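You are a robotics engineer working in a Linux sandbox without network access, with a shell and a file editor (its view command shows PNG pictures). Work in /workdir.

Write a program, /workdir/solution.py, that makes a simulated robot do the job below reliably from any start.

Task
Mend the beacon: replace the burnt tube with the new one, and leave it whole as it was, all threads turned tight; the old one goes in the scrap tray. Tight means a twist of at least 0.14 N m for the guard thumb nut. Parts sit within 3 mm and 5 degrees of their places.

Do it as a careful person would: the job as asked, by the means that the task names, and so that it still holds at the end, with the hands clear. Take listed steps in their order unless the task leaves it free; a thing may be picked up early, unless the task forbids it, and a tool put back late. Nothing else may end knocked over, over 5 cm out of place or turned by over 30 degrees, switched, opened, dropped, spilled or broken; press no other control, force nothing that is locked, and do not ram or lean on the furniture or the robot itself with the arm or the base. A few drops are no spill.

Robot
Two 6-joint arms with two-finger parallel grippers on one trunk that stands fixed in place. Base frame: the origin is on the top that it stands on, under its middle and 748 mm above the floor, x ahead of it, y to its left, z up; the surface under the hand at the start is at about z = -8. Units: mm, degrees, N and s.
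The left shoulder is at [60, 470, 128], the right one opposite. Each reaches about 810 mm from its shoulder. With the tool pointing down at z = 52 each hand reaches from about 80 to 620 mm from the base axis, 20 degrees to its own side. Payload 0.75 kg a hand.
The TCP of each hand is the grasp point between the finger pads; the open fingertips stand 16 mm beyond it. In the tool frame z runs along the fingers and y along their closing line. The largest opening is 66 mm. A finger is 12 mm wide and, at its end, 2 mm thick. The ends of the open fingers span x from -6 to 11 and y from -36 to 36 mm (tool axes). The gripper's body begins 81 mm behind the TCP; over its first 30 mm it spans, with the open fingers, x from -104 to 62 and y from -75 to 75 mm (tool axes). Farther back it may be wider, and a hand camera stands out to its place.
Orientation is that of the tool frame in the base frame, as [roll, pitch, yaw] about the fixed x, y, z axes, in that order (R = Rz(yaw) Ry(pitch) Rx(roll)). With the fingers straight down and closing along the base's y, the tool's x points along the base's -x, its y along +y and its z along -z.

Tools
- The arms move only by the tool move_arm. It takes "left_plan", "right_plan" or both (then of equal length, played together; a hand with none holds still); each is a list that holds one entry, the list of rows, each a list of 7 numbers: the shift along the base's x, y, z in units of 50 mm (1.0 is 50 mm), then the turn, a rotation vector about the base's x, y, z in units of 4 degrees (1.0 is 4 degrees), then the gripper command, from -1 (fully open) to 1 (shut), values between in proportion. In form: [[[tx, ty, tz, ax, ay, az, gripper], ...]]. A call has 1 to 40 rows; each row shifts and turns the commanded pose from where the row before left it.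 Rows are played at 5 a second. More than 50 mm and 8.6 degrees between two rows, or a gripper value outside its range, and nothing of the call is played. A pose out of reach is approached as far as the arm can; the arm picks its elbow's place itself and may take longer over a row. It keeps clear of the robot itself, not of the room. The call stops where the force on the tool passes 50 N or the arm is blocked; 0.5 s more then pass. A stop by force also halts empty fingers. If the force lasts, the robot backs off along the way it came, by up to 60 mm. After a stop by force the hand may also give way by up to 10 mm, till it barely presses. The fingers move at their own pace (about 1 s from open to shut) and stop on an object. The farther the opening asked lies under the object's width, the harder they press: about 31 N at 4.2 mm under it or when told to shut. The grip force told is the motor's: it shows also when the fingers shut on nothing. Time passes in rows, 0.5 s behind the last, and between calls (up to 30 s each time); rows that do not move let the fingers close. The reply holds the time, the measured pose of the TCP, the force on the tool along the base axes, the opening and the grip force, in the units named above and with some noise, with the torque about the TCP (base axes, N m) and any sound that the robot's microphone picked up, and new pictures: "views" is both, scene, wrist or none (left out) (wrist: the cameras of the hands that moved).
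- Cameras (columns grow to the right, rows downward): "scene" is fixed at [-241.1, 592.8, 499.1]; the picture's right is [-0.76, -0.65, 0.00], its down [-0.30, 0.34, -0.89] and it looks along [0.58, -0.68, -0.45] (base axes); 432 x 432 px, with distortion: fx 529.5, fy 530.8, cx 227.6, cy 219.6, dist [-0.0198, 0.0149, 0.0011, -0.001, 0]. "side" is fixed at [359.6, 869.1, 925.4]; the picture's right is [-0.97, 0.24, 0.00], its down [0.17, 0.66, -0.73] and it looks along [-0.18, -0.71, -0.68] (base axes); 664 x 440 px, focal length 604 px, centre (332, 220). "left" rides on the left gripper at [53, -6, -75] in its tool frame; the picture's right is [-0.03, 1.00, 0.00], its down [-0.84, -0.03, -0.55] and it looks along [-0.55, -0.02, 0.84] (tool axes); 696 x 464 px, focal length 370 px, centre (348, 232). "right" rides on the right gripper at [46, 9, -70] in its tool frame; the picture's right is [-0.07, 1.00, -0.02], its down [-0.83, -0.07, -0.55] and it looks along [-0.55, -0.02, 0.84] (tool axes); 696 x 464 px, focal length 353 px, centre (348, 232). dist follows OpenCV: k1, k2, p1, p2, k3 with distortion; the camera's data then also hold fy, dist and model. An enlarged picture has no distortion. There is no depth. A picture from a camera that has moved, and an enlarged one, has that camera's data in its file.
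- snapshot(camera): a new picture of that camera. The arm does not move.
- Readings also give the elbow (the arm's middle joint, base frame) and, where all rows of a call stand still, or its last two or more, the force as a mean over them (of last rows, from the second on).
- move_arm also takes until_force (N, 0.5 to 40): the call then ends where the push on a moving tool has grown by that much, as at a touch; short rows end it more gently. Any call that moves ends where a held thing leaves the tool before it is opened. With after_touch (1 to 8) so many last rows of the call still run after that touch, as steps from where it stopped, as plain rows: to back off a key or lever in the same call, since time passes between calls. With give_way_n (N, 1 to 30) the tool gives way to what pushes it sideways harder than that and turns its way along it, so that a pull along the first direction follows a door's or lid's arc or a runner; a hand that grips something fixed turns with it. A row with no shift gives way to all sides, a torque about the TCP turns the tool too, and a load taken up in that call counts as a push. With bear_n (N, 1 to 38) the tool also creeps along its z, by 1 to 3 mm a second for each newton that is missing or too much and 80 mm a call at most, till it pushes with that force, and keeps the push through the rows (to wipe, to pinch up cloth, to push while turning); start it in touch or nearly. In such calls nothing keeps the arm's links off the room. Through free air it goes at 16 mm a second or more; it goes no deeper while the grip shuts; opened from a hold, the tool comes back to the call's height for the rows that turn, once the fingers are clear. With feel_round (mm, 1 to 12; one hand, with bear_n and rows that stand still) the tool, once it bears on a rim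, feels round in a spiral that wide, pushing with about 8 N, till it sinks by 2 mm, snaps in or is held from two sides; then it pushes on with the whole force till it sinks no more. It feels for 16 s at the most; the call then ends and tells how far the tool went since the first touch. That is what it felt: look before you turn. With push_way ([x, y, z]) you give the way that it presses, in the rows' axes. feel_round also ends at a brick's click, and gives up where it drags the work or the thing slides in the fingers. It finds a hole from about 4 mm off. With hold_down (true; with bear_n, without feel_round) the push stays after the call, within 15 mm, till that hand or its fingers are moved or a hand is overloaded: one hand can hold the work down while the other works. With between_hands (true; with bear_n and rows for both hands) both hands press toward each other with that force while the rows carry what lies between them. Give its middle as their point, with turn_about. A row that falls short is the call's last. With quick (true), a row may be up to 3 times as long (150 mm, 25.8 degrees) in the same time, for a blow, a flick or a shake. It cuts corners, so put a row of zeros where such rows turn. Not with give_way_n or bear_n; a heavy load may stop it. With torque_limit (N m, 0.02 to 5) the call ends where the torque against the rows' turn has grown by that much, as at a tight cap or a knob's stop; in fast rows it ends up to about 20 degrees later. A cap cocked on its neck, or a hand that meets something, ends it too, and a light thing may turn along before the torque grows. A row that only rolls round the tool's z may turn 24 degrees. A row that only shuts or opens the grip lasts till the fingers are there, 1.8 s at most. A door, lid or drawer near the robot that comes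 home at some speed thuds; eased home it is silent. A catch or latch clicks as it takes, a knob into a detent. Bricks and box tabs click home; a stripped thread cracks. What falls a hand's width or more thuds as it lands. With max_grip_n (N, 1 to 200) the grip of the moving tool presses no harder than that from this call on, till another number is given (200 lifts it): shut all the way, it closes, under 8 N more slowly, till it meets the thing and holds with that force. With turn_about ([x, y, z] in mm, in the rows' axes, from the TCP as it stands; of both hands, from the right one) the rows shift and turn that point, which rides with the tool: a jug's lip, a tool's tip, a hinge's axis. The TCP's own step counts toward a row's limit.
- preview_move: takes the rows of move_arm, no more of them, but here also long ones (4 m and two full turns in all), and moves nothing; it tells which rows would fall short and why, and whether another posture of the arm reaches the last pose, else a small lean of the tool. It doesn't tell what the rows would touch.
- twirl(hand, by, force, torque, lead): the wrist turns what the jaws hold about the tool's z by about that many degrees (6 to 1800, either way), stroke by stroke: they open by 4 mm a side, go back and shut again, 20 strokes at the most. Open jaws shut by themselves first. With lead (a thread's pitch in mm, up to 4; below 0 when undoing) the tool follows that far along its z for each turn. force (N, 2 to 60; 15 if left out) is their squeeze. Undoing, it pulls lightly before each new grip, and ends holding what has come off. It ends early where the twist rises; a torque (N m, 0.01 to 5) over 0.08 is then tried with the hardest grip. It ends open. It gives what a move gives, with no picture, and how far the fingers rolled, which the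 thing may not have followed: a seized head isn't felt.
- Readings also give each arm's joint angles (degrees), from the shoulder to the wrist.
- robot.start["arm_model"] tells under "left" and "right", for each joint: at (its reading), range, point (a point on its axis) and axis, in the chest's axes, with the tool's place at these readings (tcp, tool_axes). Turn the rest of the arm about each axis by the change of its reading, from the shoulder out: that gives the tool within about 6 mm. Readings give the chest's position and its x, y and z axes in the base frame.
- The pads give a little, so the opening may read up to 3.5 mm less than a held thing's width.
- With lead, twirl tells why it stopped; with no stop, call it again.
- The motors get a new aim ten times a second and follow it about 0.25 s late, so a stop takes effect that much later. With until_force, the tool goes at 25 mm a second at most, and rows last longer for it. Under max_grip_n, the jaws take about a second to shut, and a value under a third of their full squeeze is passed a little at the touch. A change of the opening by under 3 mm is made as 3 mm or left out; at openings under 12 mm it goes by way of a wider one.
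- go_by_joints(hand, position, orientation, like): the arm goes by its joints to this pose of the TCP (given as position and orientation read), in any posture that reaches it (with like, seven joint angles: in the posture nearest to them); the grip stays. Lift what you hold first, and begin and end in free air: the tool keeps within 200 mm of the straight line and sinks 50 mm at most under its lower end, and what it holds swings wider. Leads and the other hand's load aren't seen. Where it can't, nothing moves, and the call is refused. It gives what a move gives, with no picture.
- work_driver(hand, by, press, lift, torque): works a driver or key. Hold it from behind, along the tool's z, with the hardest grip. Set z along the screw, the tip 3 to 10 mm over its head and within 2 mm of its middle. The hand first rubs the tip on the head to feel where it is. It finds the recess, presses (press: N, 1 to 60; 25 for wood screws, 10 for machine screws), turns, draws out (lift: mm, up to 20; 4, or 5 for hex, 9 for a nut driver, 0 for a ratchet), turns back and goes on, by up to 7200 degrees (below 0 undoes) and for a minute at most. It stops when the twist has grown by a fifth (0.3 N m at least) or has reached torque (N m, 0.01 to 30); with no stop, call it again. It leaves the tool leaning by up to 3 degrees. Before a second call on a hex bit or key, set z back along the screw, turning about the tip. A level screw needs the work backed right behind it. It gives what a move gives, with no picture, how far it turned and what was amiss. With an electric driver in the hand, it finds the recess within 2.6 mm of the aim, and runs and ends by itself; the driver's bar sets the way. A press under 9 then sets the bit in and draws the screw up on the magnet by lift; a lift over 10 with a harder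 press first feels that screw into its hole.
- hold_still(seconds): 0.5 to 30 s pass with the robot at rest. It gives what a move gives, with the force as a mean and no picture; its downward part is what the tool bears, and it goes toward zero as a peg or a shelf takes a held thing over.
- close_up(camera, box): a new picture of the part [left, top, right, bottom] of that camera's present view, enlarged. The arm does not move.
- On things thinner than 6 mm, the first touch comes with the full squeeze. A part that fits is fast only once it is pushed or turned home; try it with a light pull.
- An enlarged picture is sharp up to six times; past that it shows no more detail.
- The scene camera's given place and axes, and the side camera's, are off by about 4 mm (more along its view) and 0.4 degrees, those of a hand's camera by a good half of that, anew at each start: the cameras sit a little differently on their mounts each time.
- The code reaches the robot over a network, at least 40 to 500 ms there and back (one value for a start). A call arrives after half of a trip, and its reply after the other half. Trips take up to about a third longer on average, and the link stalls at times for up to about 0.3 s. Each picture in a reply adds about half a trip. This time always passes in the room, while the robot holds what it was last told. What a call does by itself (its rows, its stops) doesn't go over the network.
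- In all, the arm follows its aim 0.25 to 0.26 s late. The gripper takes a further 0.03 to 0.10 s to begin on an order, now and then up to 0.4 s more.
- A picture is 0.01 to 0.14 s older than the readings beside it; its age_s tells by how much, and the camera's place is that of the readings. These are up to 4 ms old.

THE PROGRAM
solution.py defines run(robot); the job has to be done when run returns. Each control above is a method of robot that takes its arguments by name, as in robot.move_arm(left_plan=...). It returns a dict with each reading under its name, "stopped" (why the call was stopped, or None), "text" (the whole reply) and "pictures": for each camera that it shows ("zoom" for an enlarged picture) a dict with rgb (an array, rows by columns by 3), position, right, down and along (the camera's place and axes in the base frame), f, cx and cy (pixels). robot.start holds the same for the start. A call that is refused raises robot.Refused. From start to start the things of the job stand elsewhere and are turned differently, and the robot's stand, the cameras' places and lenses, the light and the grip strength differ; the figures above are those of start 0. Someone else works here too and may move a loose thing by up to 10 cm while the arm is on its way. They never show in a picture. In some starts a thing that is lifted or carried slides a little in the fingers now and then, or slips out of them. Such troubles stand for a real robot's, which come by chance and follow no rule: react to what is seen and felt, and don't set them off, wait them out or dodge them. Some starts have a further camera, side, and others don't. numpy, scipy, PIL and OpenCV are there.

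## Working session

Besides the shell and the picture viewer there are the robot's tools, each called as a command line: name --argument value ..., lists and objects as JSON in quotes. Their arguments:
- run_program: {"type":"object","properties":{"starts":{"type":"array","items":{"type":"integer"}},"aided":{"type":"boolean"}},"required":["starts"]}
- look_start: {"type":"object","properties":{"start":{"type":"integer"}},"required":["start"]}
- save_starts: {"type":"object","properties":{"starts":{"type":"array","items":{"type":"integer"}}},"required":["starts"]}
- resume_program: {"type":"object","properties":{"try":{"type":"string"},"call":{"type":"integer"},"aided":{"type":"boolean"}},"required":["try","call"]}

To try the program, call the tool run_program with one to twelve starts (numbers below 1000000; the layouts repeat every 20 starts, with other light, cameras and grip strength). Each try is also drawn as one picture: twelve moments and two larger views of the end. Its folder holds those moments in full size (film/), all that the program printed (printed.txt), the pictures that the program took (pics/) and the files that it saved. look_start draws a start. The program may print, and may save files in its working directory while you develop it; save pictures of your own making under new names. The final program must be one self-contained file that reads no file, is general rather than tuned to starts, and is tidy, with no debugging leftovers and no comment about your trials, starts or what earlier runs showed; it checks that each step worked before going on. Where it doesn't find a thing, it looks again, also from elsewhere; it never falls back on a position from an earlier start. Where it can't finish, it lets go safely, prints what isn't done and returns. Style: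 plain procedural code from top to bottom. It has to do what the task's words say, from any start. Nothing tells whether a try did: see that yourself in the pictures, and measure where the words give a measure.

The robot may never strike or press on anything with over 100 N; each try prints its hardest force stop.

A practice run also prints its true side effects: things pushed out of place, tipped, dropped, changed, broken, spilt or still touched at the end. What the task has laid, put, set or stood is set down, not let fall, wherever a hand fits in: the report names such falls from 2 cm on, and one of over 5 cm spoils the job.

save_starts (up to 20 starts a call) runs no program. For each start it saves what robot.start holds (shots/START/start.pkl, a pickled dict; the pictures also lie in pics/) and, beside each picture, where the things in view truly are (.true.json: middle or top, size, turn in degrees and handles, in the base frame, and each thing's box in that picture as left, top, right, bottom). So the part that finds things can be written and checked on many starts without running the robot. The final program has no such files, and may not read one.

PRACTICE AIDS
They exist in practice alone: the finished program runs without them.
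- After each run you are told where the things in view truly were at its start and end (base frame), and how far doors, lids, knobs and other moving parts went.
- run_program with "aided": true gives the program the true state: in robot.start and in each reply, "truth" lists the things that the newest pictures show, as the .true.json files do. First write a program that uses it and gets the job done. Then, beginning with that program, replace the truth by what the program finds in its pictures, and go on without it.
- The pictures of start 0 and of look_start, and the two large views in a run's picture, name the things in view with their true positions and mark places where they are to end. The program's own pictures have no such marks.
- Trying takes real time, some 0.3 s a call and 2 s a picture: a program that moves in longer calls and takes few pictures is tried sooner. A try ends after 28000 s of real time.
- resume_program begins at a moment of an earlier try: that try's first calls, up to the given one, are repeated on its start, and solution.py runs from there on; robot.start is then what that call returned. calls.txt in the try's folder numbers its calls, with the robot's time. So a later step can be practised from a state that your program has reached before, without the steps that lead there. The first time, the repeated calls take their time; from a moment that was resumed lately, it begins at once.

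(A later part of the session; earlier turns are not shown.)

run_program --starts '[198,199,200,201,202,203,204,205,206,207,208,209]'

```text
start 198: the program ran to its end; ended at 2100 s after 1379 calls; force stops 0; side effects: none; picture: runs/059_start198/film.png
truly, at the start (base frame, mm): beacon base middle [208.0, 59.0, 23.0], turned -45.0 degrees; new tube middle [398.0, 44.0, 11.0], turned -44.0 degrees; amber dome middle [208.0, 59.0, 65.0], turned -45.0 degrees; wire guard middle [208.0, 59.0, 78.0], turned -45.0 degrees; guard thumb nut middle [168.0, 100.0, 43.0], turned -45.0 degrees; guard thumb nut middle [249.0, 18.0, 43.0], turned -45.0 degrees; scrap top [318.0, -140.0, 0.0], turned -84.0 degrees; scrap tray middle [318.0, -140.0, 14.0], turned -84.0 degrees; spare tube holder middle [309.0, 200.0, 33.0], turned -18.0 degrees; leaflet middle [579.0, -47.0, 135.0], turned -90.0 degrees; fuse bin middle [543.0, 412.0, 62.0], turned -87.0 degrees
truly, at the end (base frame, mm): beacon base middle [204.0, 53.0, 23.0], turned -47.0 degrees; new tube middle [204.0, 53.0, 48.0], turned -47.0 degrees; amber dome middle [204.0, 53.0, 65.0], turned -44.0 degrees; wire guard middle [204.0, 53.0, 78.0], turned -48.0 degrees; guard thumb nut middle [165.0, 95.0, 43.0], turned -20.0 degrees; guard thumb nut middle [243.0, 11.0, 43.0], turned -161.0 degrees; burnt tube middle [309.0, -128.0, 26.0], turned 91.0 degrees; scrap top [319.0, -139.0, 0.0], turned -84.0 degrees; spare tube holder middle [309.0, 200.0, 33.0], turned -18.0 degrees; fuse bin middle [543.0, 412.0, 62.0], turned -87.0 degrees; scrap tray middle [319.0, -139.0, 14.0], turned -84.0 degrees

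start 199: the program ran to its end; ended at 1905 s after 1377 calls; force stops 0; side effects: none; picture: runs/059_start199/film.png
truly, at the start (base frame, mm): beacon base middle [207.0, 67.0, 26.0], turned -116.0 degrees; new tube middle [316.0, 383.0, 14.0], turned -146.0 degrees; amber dome middle [207.0, 67.0, 69.0], turned -116.0 degrees; wire guard middle [207.0, 67.0, 82.0], turned -116.0 degrees; guard thumb nut middle [232.0, 120.0, 46.0], turned -116.0 degrees; guard thumb nut middle [181.0, 14.0, 47.0], turned -98.0 degrees; scrap top [204.0, -252.0, 2.0], turned -109.0 degrees; leaflet middle [433.0, -11.0, 129.0], turned -104.0 degrees; spare tube holder middle [317.0, 250.0, 36.0], turned -168.0 degrees; scrap tray middle [204.0, -252.0, 15.0], turned -109.0 degrees
truly, at the end (base frame, mm): beacon base middle [212.0, 65.0, 26.0], turned -113.0 degrees; new tube middle [212.0, 65.0, 51.0], turned -113.0 degrees; amber dome middle [212.0, 65.0, 69.0], turned -116.0 degrees; wire guard middle [213.0, 65.0, 82.0], turned -113.0 degrees; guard thumb nut middle [235.0, 119.0, 46.0], turned 145.0 degrees; guard thumb nut middle [189.0, 11.0, 46.0], turned 75.0 degrees; burnt tube middle [192.0, -269.0, 18.0], turned -43.0 degrees; scrap top [204.0, -252.0, 2.0], turned -109.0 degrees; spare tube holder middle [317.0, 250.0, 36.0], turned -168.0 degrees; alarm clock middle [333.0, -520.0, 80.0], turned -174.0 degrees; scrap tray middle [204.0, -252.0, 15.0], turned -109.0 degrees; fuse bin middle [556.0, 496.0, 58.0], turned -109.0 degrees; leaflet middle [433.0, -11.0, 129.0], turned -104.0 degrees

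start 200: the program ran to its end; ended at 1957 s after 1384 calls; force stops 0; side effects: none; picture: runs/059_start200/film.png
truly, at the start (base frame, mm): 
truly, at the end (base frame, mm):

start 201: the program ran to its end; ended at 1872 s after 1239 calls; force stops 0; side effects: none; picture: runs/059_start201/film.png
truly, at the start (base frame, mm): beacon base middle [228.0, -30.0, 27.0], turned -59.0 degrees; new tube middle [284.0, 101.0, 14.0], turned -37.0 degrees; amber dome middle [228.0, -30.0, 69.0], turned -59.0 degrees; wire guard middle [228.0, -30.0, 82.0], turned -59.0 degrees; guard thumb nut middle [199.0, 20.0, 46.0], turned -59.0 degrees; guard thumb nut middle [258.0, -80.0, 46.0], turned -59.0 degrees; scrap top [277.0, -273.0, 3.0], turned -95.0 degrees; leaflet middle [478.0, 108.0, 141.0], turned -92.0 degrees; scrap tray middle [277.0, -273.0, 16.0], turned -95.0 degrees; spare tube holder middle [266.0, 338.0, 9.0], turned -55.0 degrees; alarm clock middle [495.0, -515.0, 72.0], turned -116.0 degrees
truly, at the end (base frame, mm): beacon base middle [224.0, -35.0, 27.0], turned -58.0 degrees; new tube middle [224.0, -35.0, 52.0], turned -58.0 degrees; amber dome middle [224.0, -35.0, 69.0], turned -57.0 degrees; wire guard middle [223.0, -34.0, 82.0], turned -57.0 degrees; guard thumb nut middle [193.0, 14.0, 46.0], turned -79.0 degrees; guard thumb nut middle [255.0, -84.0, 46.0], turned 144.0 degrees; burnt tube middle [258.0, -283.0, 18.0], turned 116.0 degrees; scrap top [277.0, -273.0, 3.0], turned -95.0 degrees; scrap tray middle [277.0, -273.0, 16.0], turned -95.0 degrees; spare tube holder middle [266.0, 338.0, 9.0], turned -55.0 degrees; fuse bin middle [444.0, 512.0, 64.0], turned -108.0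 degrees; alarm clock middle [495.0, -515.0, 72.0], turned -116.0 degrees; leaflet middle [478.0, 108.0, 141.0], turned -92.0 degrees

start 202: the program ran to its end; ended at 1689 s after 1235 calls; force stops 0; side effects: none; picture: runs/059_start202/film.png
truly, at the start (base frame, mm): beacon base middle [157.0, 206.0, 25.0], turned -96.0 degrees; new tube middle [432.0, 431.0, 13.0], turned -146.0 degrees; amber dome middle [157.0, 206.0, 67.0], turned -96.0 degrees; wire guard middle [157.0, 206.0, 80.0], turned -96.0 degrees; guard thumb nut middle [163.0, 263.0, 46.0], turned 36.0 degrees; guard thumb nut middle [152.0, 148.0, 46.0], turned 144.0 degrees; scrap top [406.0, -192.0, 2.0], turned -71.0 degrees; spare tube holder middle [334.0, 418.0, 7.0], turned -121.0 degrees; alarm clock middle [652.0, -440.0, 75.0], turned -127.0 degrees; scrap tray middle [406.0, -192.0, 17.0], turned -71.0 degrees; fuse bin middle [490.0, 631.0, 65.0], turned -90.0 degrees; leaflet middle [521.0, 130.0, 134.0], turned -86.0 degrees
truly, at the end (base frame, mm): beacon base middle [156.0, 207.0, 25.0], turned -96.0 degrees; new tube middle [156.0, 207.0, 50.0], turned -96.0 degrees; amber dome middle [156.0, 208.0, 67.0], turned -97.0 degrees; wire guard middle [157.0, 208.0, 80.0], turned -96.0 degrees; guard thumb nut middle [163.0, 265.0, 45.0], turned -177.0 degrees; guard thumb nut middle [150.0, 150.0, 45.0], turned -20.0 degrees; burnt tube middle [376.0, -197.0, 17.0], turned -135.0 degrees; scrap top [406.0, -192.0, 2.0], turned -71.0 degrees; spare tube holder middle [334.0, 418.0, 7.0], turned -121.0 degrees; scrap tray middle [406.0, -192.0, 17.0], turned -71.0 degrees; leaflet middle [521.0, 130.0, 134.0], turned -86.0 degrees; fuse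 bin middle [490.0, 631.0, 65.0], turned -90.0 degrees

start 203: the program ran to its end; ended at 1452 s after 1060 calls; force stops 0; side effects: none; picture: runs/059_start203/film.png
truly, at the start (base frame, mm): beacon base middle [241.0, 7.0, 22.0], turned -76.0 degrees; new tube middle [165.0, 272.0, 9.0], turned -135.0 degrees; amber dome middle [241.0, 7.0, 66.0], turned -76.0 degrees; wire guard middle [241.0, 7.0, 79.0], turned -76.0 degrees; guard thumb nut middle [226.0, 65.0, 44.0], turned 96.0 degrees; guard thumb nut middle [255.0, -51.0, 44.0], turned -10.0 degrees; scrap top [284.0, -259.0, -2.0], turned -95.0 degrees; leaflet middle [469.0, 81.0, 121.0], turned -99.0 degrees; scrap tray middle [284.0, -259.0, 13.0], turned -95.0 degrees; spare tube holder middle [304.0, 351.0, 33.0], turned -93.0 degrees; alarm clock middle [431.0, -556.0, 73.0], turned -159.0 degrees
truly, at the end (base frame, mm): beacon base middle [240.0, 6.0, 22.0], turned -75.0 degrees; new tube middle [240.0, 6.0, 48.0], turned -75.0 degrees; amber dome middle [239.0, 7.0, 66.0], turned -75.0 degrees; wire guard middle [239.0, 6.0, 79.0], turned -76.0 degrees; guard thumb nut middle [225.0, 63.0, 43.0], turned 162.0 degrees; guard thumb nut middle [255.0, -52.0, 43.0], turned -149.0 degrees; burnt tube middle [274.0, -276.0, 14.0], turned -148.0 degrees; scrap top [284.0, -258.0, -2.0], turned -95.0 degrees; spare tube holder middle [304.0, 351.0, 33.0], turned -93.0 degrees; scrap tray middle [284.0, -258.0, 13.0], turned -95.0 degrees; alarm clock middle [431.0, -556.0, 73.0], turned -159.0 degrees; fuse bin middle [537.0, 514.0, 54.0], turned -95.0 degrees; leaflet middle [469.0, 81.0, 121.0], turned -99.0 degrees

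start 204: the program ran to its end; ended at 2093 s after 1213 calls; force stops 1, the hardest at 50 N; side effects: none; picture: runs/059_start204/film.png
truly, at the start (base frame, mm): beacon base middle [151.0, 179.0, 25.0], turned -29.0 degrees; new tube middle [274.0, 253.0, 12.0], turned -81.0 degrees; amber dome middle [151.0, 179.0, 68.0], turned -29.0 degrees; wire guard middle [151.0, 179.0, 81.0], turned -29.0 degrees; guard thumb nut middle [100.0, 207.0, 46.0], turned -173.0 degrees; guard thumb nut middle [202.0, 150.0, 46.0], turned 95.0 degrees; scrap top [354.0, -195.0, 1.0], turned -94.0 degrees; spare tube holder middle [247.0, 396.0, 7.0], turned -123.0 degrees; fuse bin middle [355.0, 619.0, 58.0], turned -77.0 degrees; alarm clock middle [662.0, -427.0, 71.0], turned -59.0 degrees; scrap tray middle [354.0, -195.0, 15.0], turned -94.0 degrees; leaflet middle [463.0, 181.0, 126.0], turned -75.0 degrees
truly, at the end (base frame, mm): beacon base middle [195.0, 198.0, 25.0], turned -72.0 degrees; new tube middle [195.0, 198.0, 50.0], turned -72.0 degrees; amber dome middle [196.0, 197.0, 68.0], turned -71.0 degrees; wire guard middle [195.0, 197.0, 81.0], turned -72.0 degrees; guard thumb nut middle [177.0, 254.0, 45.0], turned -133.0 degrees; guard thumb nut middle [213.0, 142.0, 45.0], turned 112.0 degrees; burnt tube middle [350.0, -183.0, 28.0], turned 155.0 degrees; scrap top [355.0, -195.0, 1.0], turned -94.0 degrees; spare tube holder middle [247.0, 396.0, 7.0], turned -123.0 degrees; leaflet middle [463.0, 181.0, 126.0], turned -75.0 degrees; scrap tray middle [355.0, -195.0, 15.0], turned -94.0 degrees; fuse bin middle [355.0, 619.0, 58.0], turned -77.0 degrees

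start 205: the program ran to its end; ended at 2181 s after 1463 calls; force stops 0; side effects: none; picture: runs/059_start205/film.png
truly, at the start (base frame, mm): beacon base middle [249.0, 62.0, 20.0], turned -127.0 degrees; new tube middle [411.0, 135.0, 8.0], turned -32.0 degrees; amber dome middle [249.0, 61.0, 64.0], turned -128.0 degrees; wire guard middle [249.0, 62.0, 77.0], turned -127.0 degrees; guard thumb nut middle [286.0, 110.0, 42.0], turned 128.0 degrees; guard thumb nut middle [213.0, 15.0, 42.0], turned 9.0 degrees; scrap top [362.0, -290.0, -4.0], turned -95.0 degrees; spare tube holder middle [392.0, 253.0, 2.0], turned -88.0 degrees; leaflet middle [577.0, 49.0, 117.0], turned -87.0 degrees; scrap tray middle [362.0, -290.0, 10.0], turned -95.0 degrees
truly, at the end (base frame, mm): beacon base middle [238.0, 61.0, 20.0], turned -125.0 degrees; new tube middle [238.0, 61.0, 46.0], turned -125.0 degrees; amber dome middle [239.0, 60.0, 64.0], turned -127.0 degrees; wire guard middle [238.0, 60.0, 77.0], turned -125.0 degrees; guard thumb nut middle [272.0, 110.0, 41.0], turned -82.0 degrees; guard thumb nut middle [204.0, 12.0, 41.0], turned -129.0 degrees; burnt tube middle [367.0, -286.0, 23.0], turned -22.0 degrees; scrap top [361.0, -290.0, -4.0], turned -95.0 degrees; scrap tray middle [361.0, -290.0, 10.0], turned -95.0 degrees; spare tube holder middle [392.0, 253.0, 2.0], turned -88.0 degrees

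start 206: the program ran to its end; ended at 1961 s after 1329 calls; force stops 0; side effects: none; picture: runs/059_start206/film.png
truly, at the start (base frame, mm): beacon base middle [175.0, 117.0, 25.0], turned -92.0 degrees; new tube middle [350.0, 322.0, 12.0], turned 132.0 degrees; amber dome middle [175.0, 117.0, 69.0], turned -92.0 degrees; wire guard middle [175.0, 117.0, 82.0], turned -92.0 degrees; guard thumb nut middle [177.0, 177.0, 46.0], turned -92.0 degrees; guard thumb nut middle [172.0, 57.0, 47.0], turned 20.0 degrees; scrap top [215.0, -211.0, 0.0], turned 97.0 degrees; alarm clock middle [464.0, -557.0, 73.0], turned -57.0 degrees; leaflet middle [453.0, -165.0, 128.0], turned -101.0 degrees; spare tube holder middle [335.0, 176.0, 6.0], turned -125.0 degrees; scrap tray middle [215.0, -211.0, 14.0], turned 97.0 degrees; fuse bin middle [519.0, 437.0, 54.0], turned -85.0 degrees
truly, at the end (base frame, mm): beacon base middle [179.0, 117.0, 25.0], turned -97.0 degrees; new tube middle [179.0, 117.0, 51.0], turned -97.0 degrees; amber dome middle [180.0, 116.0, 69.0], turned -93.0 degrees; wire guard middle [180.0, 118.0, 82.0], turned -97.0 degrees; guard thumb nut middle [187.0, 177.0, 46.0], turned 56.0 degrees; guard thumb nut middle [172.0, 58.0, 46.0], turned 57.0 degrees; burnt tube middle [182.0, -208.0, 16.0], turned -161.0 degrees; scrap top [215.0, -211.0, 0.0], turned 97.0 degrees; leaflet middle [453.0, -165.0, 128.0], turned -101.0 degrees; scrap tray middle [215.0, -211.0, 14.0], turned 97.0 degrees; fuse bin middle [519.0, 437.0, 54.0], turned -85.0 degrees; spare tube holder middle [335.0, 176.0, 6.0], turned -125.0 degrees; alarm clock middle [464.0, -557.0, 73.0], turned -57.0 degrees

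start 207: the program ran to its end; ended at 2247 s after 1310 calls; force stops 0; side effects: none; picture: runs/059_start207/film.png
truly, at the start (base frame, mm): beacon base middle [150.0, 5.0, 24.0], turned -89.0 degrees; new tube middle [214.0, 338.0, 11.0], turned -178.0 degrees; amber dome middle [150.0, 5.0, 66.0], turned -89.0 degrees; wire guard middle [150.0, 5.0, 80.0], turned -89.0 degrees; guard thumb nut middle [149.0, 64.0, 44.0], turned -89.0 degrees; guard thumb nut middle [150.0, -53.0, 44.0], turned 51.0 degrees; scrap top [259.0, -253.0, 0.0], turned -105.0 degrees; leaflet middle [471.0, 151.0, 135.0], turned -96.0 degrees; scrap tray middle [259.0, -253.0, 13.0], turned -105.0 degrees; spare tube holder middle [312.0, 406.0, 34.0], turned 140.0 degrees
truly, at the end (base frame, mm): beacon base middle [151.0, 8.0, 24.0], turned -89.0 degrees; new tube middle [151.0, 8.0, 49.0], turned -89.0 degrees; amber dome middle [152.0, 6.0, 66.0], turned -89.0 degrees; wire guard middle [151.0, 8.0, 80.0], turned -89.0 degrees; guard thumb nut middle [150.0, 66.0, 44.0], turned -30.0 degrees; guard thumb nut middle [153.0, -51.0, 44.0], turned -121.0 degrees; scrap top [260.0, -252.0, 0.0], turned -105.0 degrees; spare tube holder middle [312.0, 406.0, 34.0], turned 140.0 degrees; scrap tray middle [260.0, -252.0, 13.0], turned -105.0 degrees; leaflet middle [471.0, 151.0, 135.0], turned -96.0 degrees; fuse bin middle [477.0, 582.0, 63.0], turned -102.0 degrees; alarm clock middle [483.0, -538.0, 67.0], turned -127.0 degrees

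start 208: the program ran to its end; ended at 2326 s after 1334 calls; force stops 0; side effects: none; picture: runs/059_start208/film.png
truly, at the start (base frame, mm): beacon base middle [245.0, 81.0, 18.0], turned -133.0 degrees; new tube middle [259.0, 218.0, 6.0], turned 60.0 degrees; amber dome middle [245.0, 81.0, 60.0], turned -133.0 degrees; wire guard middle [245.0, 81.0, 73.0], turned -133.0 degrees; guard thumb nut middle [285.0, 123.0, 38.0], turned -133.0 degrees; guard thumb nut middle [205.0, 39.0, 39.0], turned 12.0 degrees; scrap top [359.0, -204.0, -5.0], turned -88.0 degrees; leaflet middle [550.0, 124.0, 128.0], turned -94.0 degrees; scrap tray middle [359.0, -204.0, 10.0], turned -88.0 degrees; spare tube holder middle [374.0, 439.0, 0.0], turned -133.0 degrees
truly, at the end (base frame, mm): beacon base middle [233.0, 95.0, 18.0], turned -135.0 degrees; new tube middle [233.0, 95.0, 43.0], turned -135.0 degrees; amber dome middle [234.0, 94.0, 60.0], turned -132.0 degrees; wire guard middle [234.0, 95.0, 73.0], turned -135.0 degrees; guard thumb nut middle [273.0, 136.0, 38.0], turned 144.0 degrees; guard thumb nut middle [192.0, 54.0, 38.0], turned 51.0 degrees; burnt tube middle [345.0, -213.0, 10.0], turned -113.0 degrees; scrap top [359.0, -204.0, -5.0], turned -88.0 degrees; spare tube holder middle [374.0, 439.0, 0.0], turned -133.0 degrees; scrap tray middle [359.0, -204.0, 10.0], turned -88.0 degrees; leaflet middle [550.0, 124.0, 128.0], turned -94.0 degrees; fuse bin middle [534.0, 586.0, 49.0], turned -48.0 degrees; alarm clock middle [633.0, -384.0, 71.0], turned -93.0 degrees

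start 209: the program ran to its end; ended at 1786 s after 1285 calls; force stops 0; side effects: none; picture: runs/059_start209/film.png
truly, at the start (base frame, mm): beacon base middle [133.0, 111.0, 25.0], turned -99.0 degrees; new tube middle [259.0, -81.0, 13.0], turned -159.0 degrees; amber dome middle [133.0, 111.0, 67.0], turned -99.0 degrees; wire guard middle [133.0, 111.0, 81.0], turned -99.0 degrees; guard thumb nut middle [142.0, 168.0, 46.0], turned 169.0 degrees; guard thumb nut middle [124.0, 54.0, 45.0], turned -99.0 degrees; scrap top [146.0, -209.0, 2.0], turned -74.0 degrees; alarm clock middle [423.0, -662.0, 80.0], turned -113.0 degrees; spare tube holder middle [352.0, 215.0, 7.0], turned -148.0 degrees; leaflet middle [476.0, -161.0, 127.0], turned -95.0 degrees; fuse bin middle [527.0, 412.0, 63.0], turned -102.0 degrees; scrap tray middle [146.0, -209.0, 14.0], turned -74.0 degrees
truly, at the end (base frame, mm): beacon base middle [128.0, 104.0, 25.0], turned -136.0 degrees; new tube middle [128.0, 104.0, 50.0], turned -136.0 degrees; amber dome middle [127.0, 104.0, 67.0], turned -142.0 degrees; wire guard middle [128.0, 103.0, 80.0], turned 44.0 degrees; guard thumb nut middle [169.0, 144.0, 45.0], turned 45.0 degrees; guard thumb nut middle [86.0, 63.0, 45.0], turned 4.0 degrees; burnt tube middle [146.0, -210.0, 28.0], turned -72.0 degrees; scrap top [146.0, -208.0, 2.0], turned -74.0 degrees; leaflet middle [476.0, -161.0, 127.0], turned -95.0 degrees; fuse bin middle [527.0, 412.0, 63.0], turned -102.0 degrees; spare tube holder middle [352.0, 215.0, 7.0], turned -148.0 degrees; scrap tray middle [146.0, -208.0, 14.0], turned -74.0 degrees; alarm clock middle [423.0, -662.0, 80.0], turned -113.0 degrees
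```

```bash
cd /workdir; cp -r src dev/src_059; cat runs/059_start*/printed.txt; grep -n -i "stop" runs/059_start204/calls.txt | head; head -5 runs/059_start204/calls.txt; ls runs/059_start204; cat dev/cp.py
```

```text
1 1.4 s move_arm
2 3.5 s move_arm
3 5.8 s move_arm
4 6.3 s snapshot
5 8.4 s move_arm
calls.txt
film
film.png
pics
printed.txt
solution.py
"""cp.py RUN t0 t1 [step]: tile the pictures of a clean run between two times"""
exec(open('/workdir/dev/lib.py').read())
import os
a=sys.argv[1:]; T={int(l.split()[0]):float(l.split()[1]) for l in open(f'runs/{a[0]}/calls.txt') if l[0].isdigit()}
fs=sorted((int(os.path.basename(f).split('_')[0]),f) for f in glob.glob(f'runs/{a[0]}/pics/*.png'))
fs=[(n,f) for n,f in fs if n in T and float(a[1])<=T[n]<=float(a[2])][::int(a[3]) if len(a)>3 else 1]
K=float(os.environ.get('K',.35)); print(len(fs))
tile([label(cv2.resize(cv2.imread(f),None,fx=K,fy=K,interpolation=cv2.INTER_AREA),'%d %.0fs'%(n,T[n])) for n,f in fs],int(os.environ.get('N',6)))
```

View /workdir/runs/059_start207/film.png

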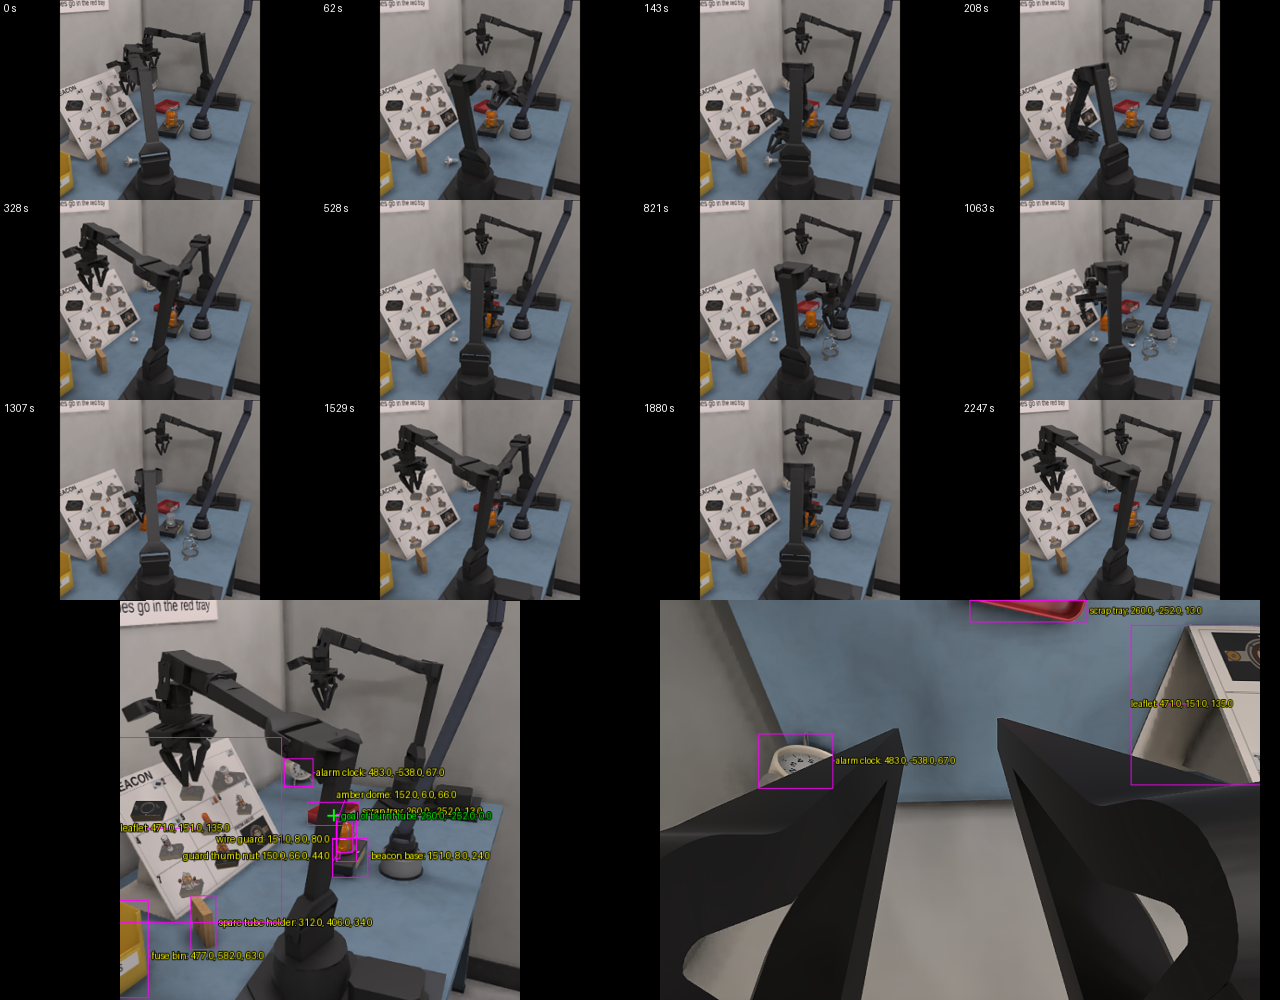

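View /workdir/runs/059_start200/film.png

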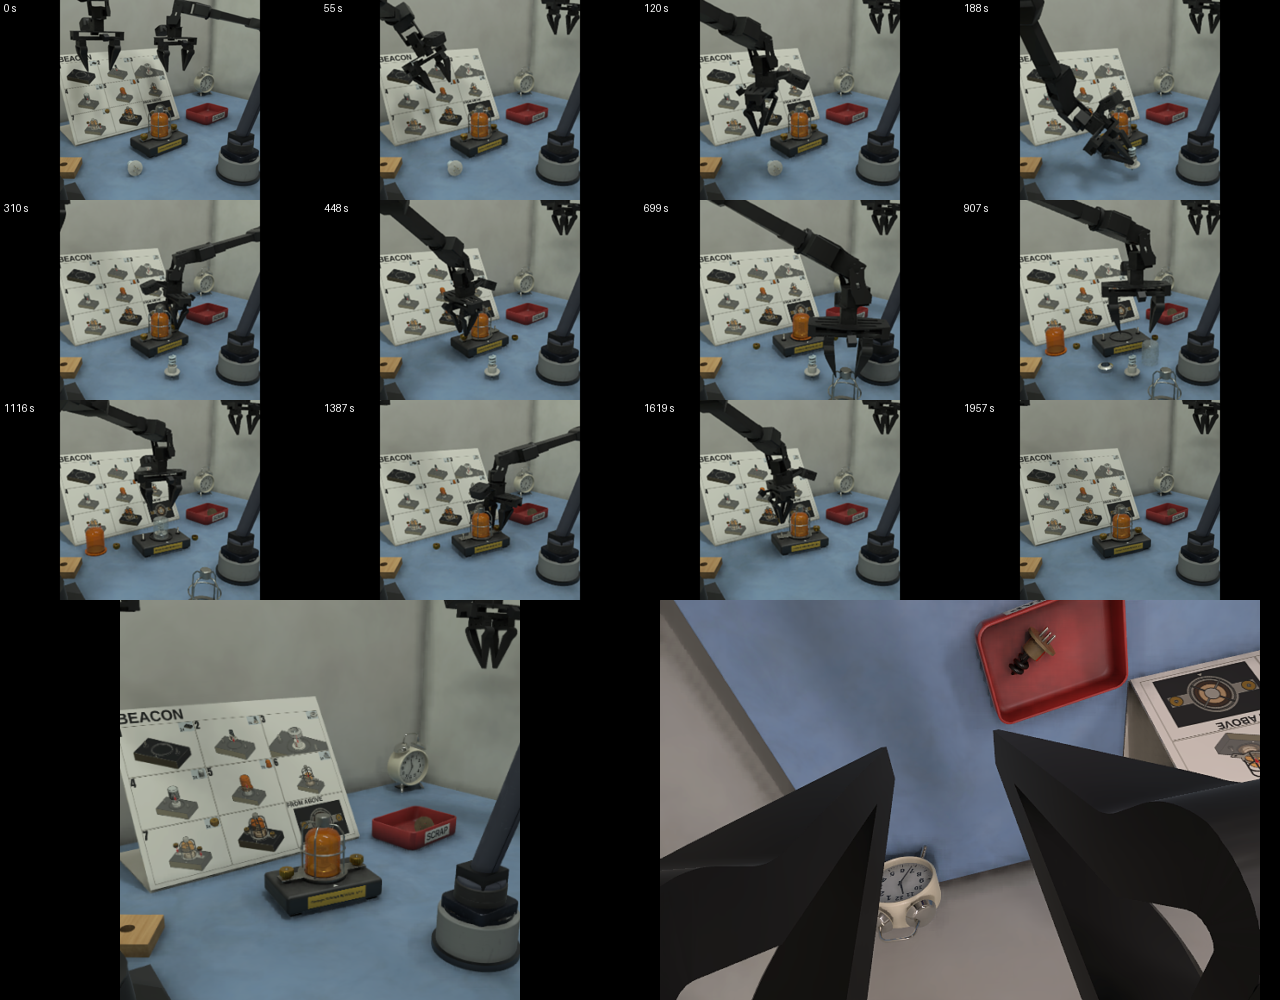

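```bash
cd /workdir; ls runs/059_start207/pics | grep right | grep png | tr '\n' ' '; echo; cat src/p6_nuts.py
```

```text
000_right.png 019_right.png 021_right.png 024_right.png 026_right.png 029_right.png 031_right.png 055_right.png 057_right.png 060_right.png 062_right.png 1001_right.png 1003_right.png 1004_right.png 1009_right.png 1011_right.png 1013_right.png 1014_right.png 1017_right.png 1019_right.png 1021_right.png 1022_right.png 1025_right.png 1027_right.png 1029_right.png 1030_right.png 1034_right.png 1036_right.png 1038_right.png 1039_right.png 1043_right.png 1045_right.png 1047_right.png 1048_right.png 1052_right.png 1054_right.png 1056_right.png 1057_right.png 1059_right.png 1065_right.png 1073_right.png 1074_right.png 1082_right.png 1083_right.png 1091_right.png 1092_right.png 1100_right.png 1101_right.png 1110_right.png 1111_right.png 1119_right.png 1120_right.png 1128_right.png 1129_right.png 1138_right.png 147_right.png 151_right.png 157_right.png 168_right.png 172_right.png 176_right.png 179_right.png 185_right.png 189_right.png 192_right.png 198_right.png 203_right.png 208_right.png 211_right.png 215_right.png 219_right.png 222_right.png 226_right.png 229_right.png 234_right.png 239_right.png 245_right.png 249_right.png 260_right.png 264_right.png 276_right.png 566_right.png 570_right.png 593_right.png 596_right.png 612_right.png 614_right.png 922_right.png 932_right.png 935_right.png 948_right.png 954_right.png 957_right.png 961_right.png 967_right.png 970_right.png 975_right.png 979_right.png 982_right.png 986_right.png 989_right.png 993_right.png 996_right.png 999_right.png 


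# -------------------------------------------------------------- thumb nuts

STROKE = 40  # as far as the fingers can turn beside the guard
THREAD = 5.2  # how far a nut rises from tight to free
FIRM = 0.14 + 0.12 + 0.14  # N m: the twist asked, the wrist's friction and a margin
NUTS = {"first nut": STUDS[0], "second nut": STUDS[1]}


def nut_pose(nut):
    """The hand's pose on a nut, leaning a little away from the guard."""
    outward = heading(nut["R"][:, 0] * S["stud"])
    R = leaning(4.5, outward) @ down(outward + S["camera side"])
    return to_world(nut, UP * (GRIPS["nut"][0] + 4)) - R @ [0.3, 0, 12], R


def turning_pose(nut):
    """The fingertips keep clear of the guard's tab."""
    return nut_pose(raised(nut, 3))


def choose_stance(x):
    """Choose the hand for the nut at x, and whether its camera is to be outside or over the guard."""
    heights, efforts = height_map(but=["base"]), {}
    for side in (0, 180):
        S.update({"stud": x, "camera side": side})
        p, R = turning_pose(seated("nut", x))
        poses = [(p + UP * 50, R), (p, R @ yawed(25)), (p, R @ yawed(-25))]
        for hand in HANDS:
            wound = max(0, abs(joints_for(hand, p, R)[5]) + 25 - JOINT_HIGH[5])
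            efforts[hand, side] = 3 * (hand != S["main"]) + side / 45 + wound + sum(
                hardship(hand, heights, *pair, 30) for pair in poses)
    hand, S["camera side"] = min(efforts, key=efforts.get)
    return hand


def sight_nut(hand):
    """See where the nut is on its stud now. The base's place follows it."""
    view, base = look(hand), S["base"]
    nut = search(view, [dict(S["nut"], R=base["R"])], [15, 15, 0], [3, 3, 1.5, 0, 0, 0])
    if nut["match"] < 0.45:
        raise Slipped
    stud = np.array([S["stud"], 0, 0])
    block = dict(base, p=np.r_[nut["p"][:2], base["p"][2]], shape=([solid(BLOCK["points"] - stud)], []))
    cage = dict(base, shape=([lathe([(39, 0), (39, 75)])], []))
    block = search(view, spun(block, range(-18, 19, 3)), [0, 0, 0], [0.7, 0.7, 0.7, 0, 0, 3], [nut, cage])
    R = block["R"] if block["match"] > 0.4 else base["R"]
    S["base"] = S["things"]["base"] = dict(base, p=np.r_[nut["p"][:2], base["p"][2]] - R @ stud * S["size"], R=R)
    S["nut"] = dict(nut, R=R)


def reach_nut(hand, nut):
    """Bring the fingers down from over the guard to either side of a nut, and feel its width."""
    take_turn(hand, gap_for("nut"))
    S["nut"] = dict(nut, R=S["base"]["R"])
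    p, R = turning_pose(S["nut"])
    move(hand, p + UP * 60 + unit((p - S["base"]["p"]) * [1, 1, 0]) * 8, R)
    settle(hand, p + UP * 20, R, 2, 3)
    sight_nut(hand)
    if lower(hand, *turning_pose(S["nut"]), 7) > 3:
        raise Slipped
    grip(hand, 0)
    if not holds(hand, "nut"):
        raise Slipped
    S["light grip"] = opening(hand) - 0.6
    grip(hand, gap_for("nut"))


def centre_on_nut(hand, roll):
    """Centre the open fingers on the nut, rolled."""
    take_turn(hand, gap_for("nut"))
    sight_nut(hand)
    p, R = turning_pose(S["nut"])
    settle(hand, p, R @ yawed(roll), 1.2, 3)
    ease(hand)


def strokes(hand, way, count):
    """Quick strokes, so lightly gripped that the fingers slip before they would turn the base."""
    half = S["aim"][hand][1][:, 2] * way * STROKE / 2
    there = [row(hand, rotation=half * share, width=S["light grip"]) for share in (1, 1, 0)]
    back = [row(hand, rotation=-half * share) for share in (1, 1, 0)]
    stopped = play(hand, (there + back) * count, max_grip_n=200, quick=True, torque_limit=0.1)
    if stopped:
        centre_on_nut(hand, -way * STROKE / 2)
    return stopped


def last_strokes(hand):
    """Strokes for a nut that is nearly down; they also end when it begins to drag the base."""
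    place = S["base"]["p"]
    for _ in range(3):
        stopped = strokes(hand, 1, 2)
        sight_nut(hand)
        if norm(S["base"]["p"] - place) > 4:
            return "the torque drags the base"
        if stopped:
            break
    return stopped


def spin(hand, way):
    """Turn the nut on (way 1) or off (way -1) until it gets no farther; give how far it has come in all."""
    heights, progress, stopped = S["nut heights"], [], ""
    centre_on_nut(hand, -way * STROKE / 2)  # heights compare well only when seen from one side
    for _ in range(40):
        centre_on_nut(hand, -way * STROKE / 2)
        heights.append(S["nut"]["p"][2])
        gone = way * (heights[0] - heights[-1])
        progress += [gone] * (not stopped)
        span = 2 if gone > THREAD - 0.8 else 4
        if "torque" in stopped or len(progress) > span and gone - progress[-1 - span] < 0.2 * span:
            break
        stopped = last_strokes(hand) if way > 0 and gone > THREAD - 1.7 else strokes(hand, way, 6)
    return gone


def wrench(hand, way, torque=0.6, start=-STROKE / 2, angle=STROKE):
    """One slow stroke, bearing down so that the base stays put; give the twist read at its end, infinite at a stop."""
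    for _ in range(3):
        centre_on_nut(hand, way * start)
        grip(hand, 0)
        if -3.3 < opening(hand) - GRIPS["nut"][1] * S["size"] < 0.8:
            break
    press(hand, *pose(hand), -UP * 11)
    step = S["aim"][hand][1][:, 2] * way * 2.5
    stopped = play(hand, [row(hand, rotation=step)] * round(angle / 2.5), torque_limit=torque)
    twist = np.inf if "torque" in stopped else way * S["now"][hand + "_ft_torque"][2]
    if not stopped:
        ease(hand)
    grip(hand, gap_for("nut"))
    return twist


def tighten(hand):
    """Wrench a nut that has begun to resist until it keeps a firm twist, drags the base or lets the fingers slip."""
    before, twists = S["base"]["R"], [0]
    for start in (-STROKE / 2, 0) * 4:  # in one half of a stroke the fingers merely ride down the knurls
        twists.append(wrench(hand, 1, start=start, angle=STROKE / 2))
        sight_nut(hand)
        if min(twists[-2:]) > FIRM or turn_vector(before @ S["base"]["R"].T)[2] > 6:
            break


def base_stayed(view, rise):
    """Tell that the base has not come up with the nut."""
    base, held, x = S["base"], [carried(view["hand"])], S["stud"]
    tipped = base["R"] @ turn([0, -np.sign(x) * np.degrees(rise / 140), 0])
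    lifted = dict(base, p=base["p"] + UP * rise * 80 / 140, R=tipped)
    return search(view, spun(base, (-4, 0, 4)), [6, 6, 0], [3, 3, 0.3, 0, 0, 3], held)["match"] > max(
        0.35, search(view, [lifted], [6, 6, 0], [3, 3, 0.3, 0.3, 0.3, 3], held)["match"])


def lift_nut(hand, name):
    """Try with a light pull whether the nut comes off."""
    for way, count in ((1, 1), (-1, 2)):  # a turn back frees a nut that binds at the thread's end
        centre_on_nut(hand, -way * STROKE / 2)
        strokes(hand, way, count)
    centre_on_nut(hand, 0)
    lower(hand, *nut_pose(S["nut"]))
    grip(hand, 0, GRIPS["nut"][2])
    begin_hold(hand, name, S["nut"])
    p, R = pose(hand)
    if lower(hand, p + UP * 16, R, 4, UP) < 2 and base_stayed(look(hand), 16):
        return True
    lower(hand, p, R)
    ease(hand)
    del S["held"][hand]
    return False


def turn_off(hand, name, nut):
    """Unscrew a nut until it rises no more and lift it off; tell whether that worked."""
    reach_nut(hand, nut)
    set_fitted([part for part in S["fitted"] if part != ("nut", S["stud"])])
    risen = 0
    for attempt in range(6):
        if risen < 2.2:
            wrench(hand, -1)
        risen = spin(hand, -1)
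        if risen < 2.2 and attempt < 2:
            S["light grip"] -= 0.4
        elif lift_nut(hand, name):
            return True
    let_go(hand, S["nut"])
    return False


def turn_tight(hand, nut):
    """Run a nut down its thread and tighten it; tell whether it is down and tight."""
    reach_nut(hand, nut)
    for _ in range(6):
        run_down = spin(hand, 1) > THREAD - 1.7
        stiff = any(wrench(hand, 1, torque) > FIRM for torque in (0.24, 0.24, 0.24, 0.2, 0.17, 0.17))
        if stiff and run_down:
            tighten(hand)
            break
        if stiff:  # it is cocked
            wrench(hand, -1)
            wrench(hand, -1)
        S["light grip"] -= 0.4
    let_go(hand, S["nut"])
    return stiff and run_down


def unscrew(name):
    S["nut heights"] = []
    take_off(choose_stance(NUTS[name]), name, NUTS[name], nut_pose, turn_off)


def screw_on(name):
    x = NUTS[name]
    for _ in range(4):
        hand = choose_stance(x)
        if name in S["things"]:
            put_on(hand, name, x, nut_pose)
            S["nut heights"] = []
        nut = sight_on_beacon(hand, "nut", x, nut_pose)
        try:
            if not nut:
                set_fitted(S["fitted"][:-1])
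                S["things"][name] = resting("nut", seated("nut", x)["p"])[0][0]
            elif turn_tight(hand, nut):
                return
        except Slipped:
            let_go(hand, S["nut"])
    raise RuntimeError(f"the {name} could not be turned tight")
```

```bash
cd /workdir; python - <<'E'
import cv2,numpy as np
a=[cv2.imread(f'runs/059_start207/pics/{n}_right.png') for n in (612,614)]
cv2.imwrite('dev/t.png',cv2.resize(np.hstack(a),None,fx=.6,fy=.6,interpolation=cv2.INTER_AREA))
E
```

```text
(no output)
```

View /workdir/dev/t.png

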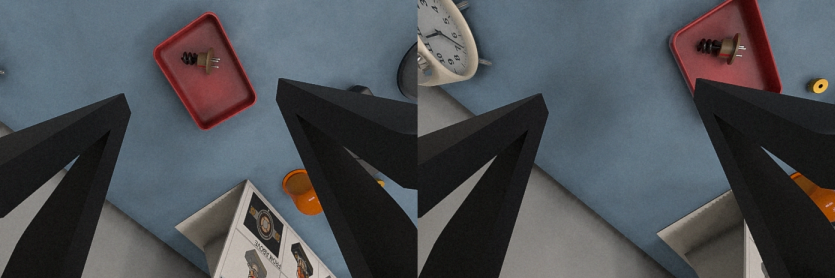

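View /workdir/runs/059_start204/film.png

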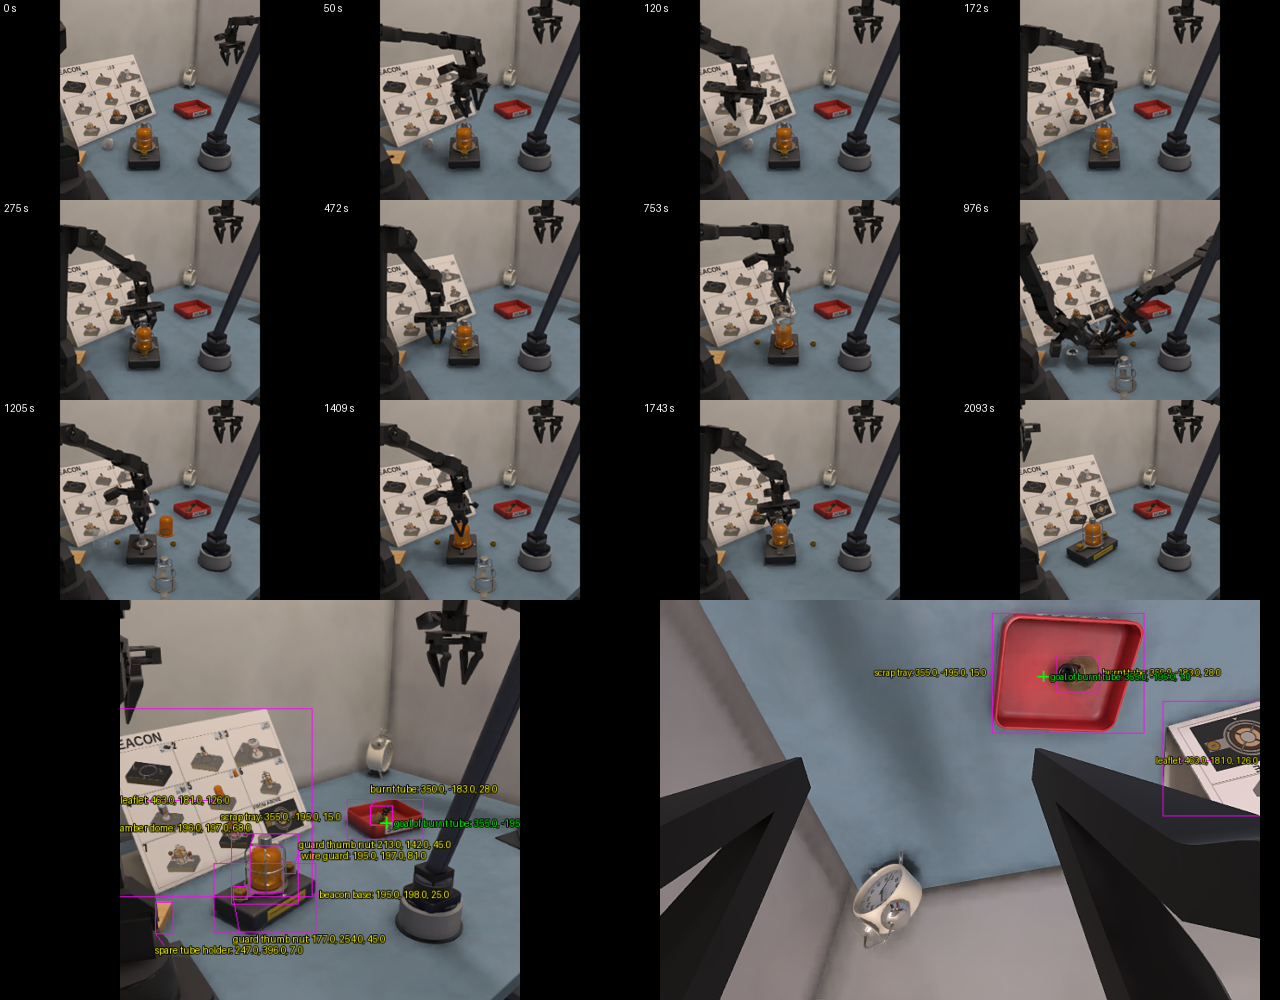

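View /workdir/runs/059_start209/film.png

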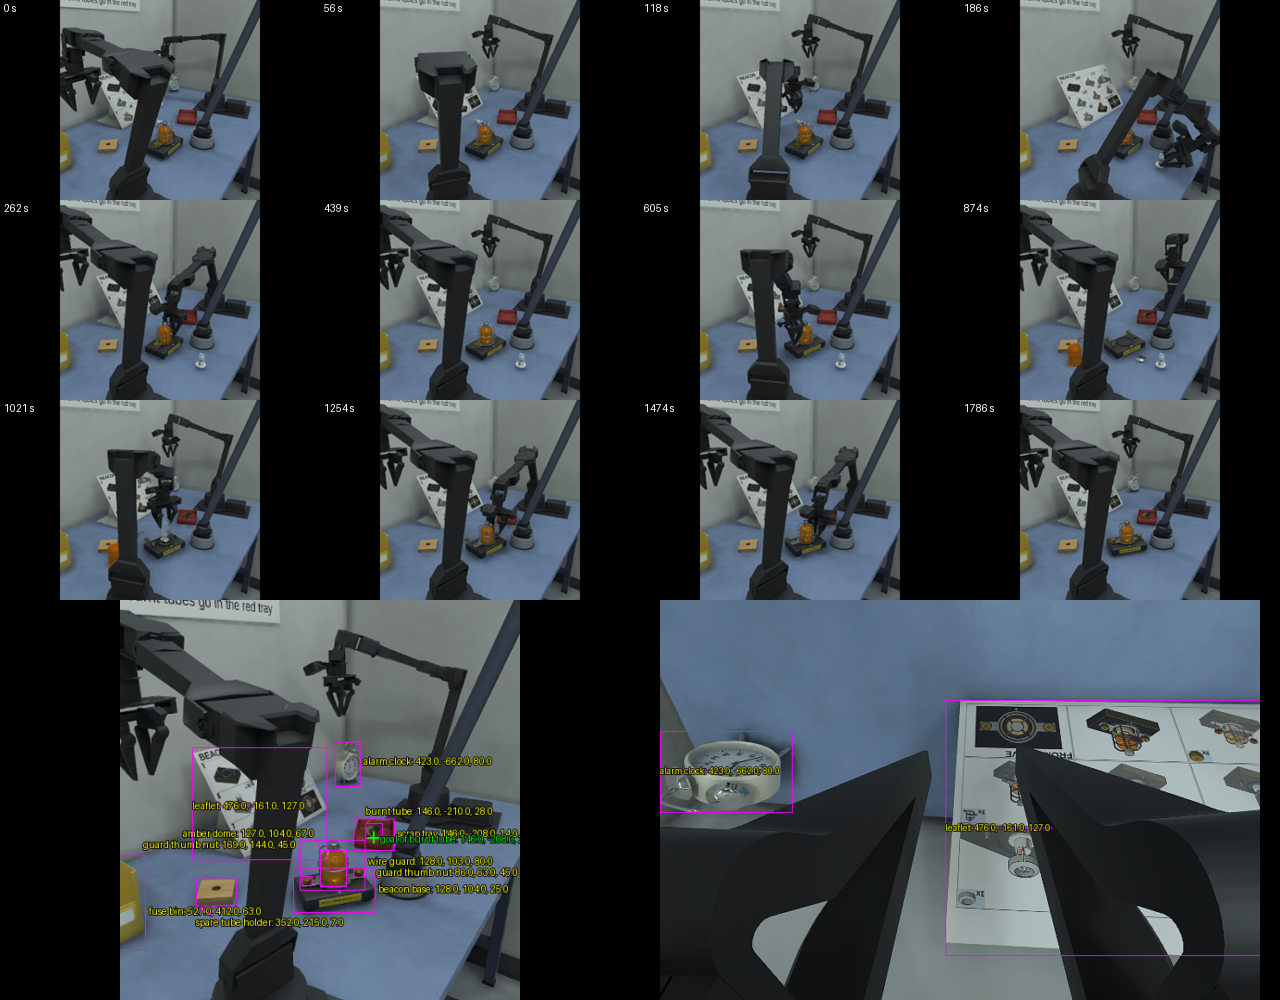

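```bash
cd /workdir; K=0.3 N=8 python dev/cp.py 059_start204 1780 2093
```

```text
46
```

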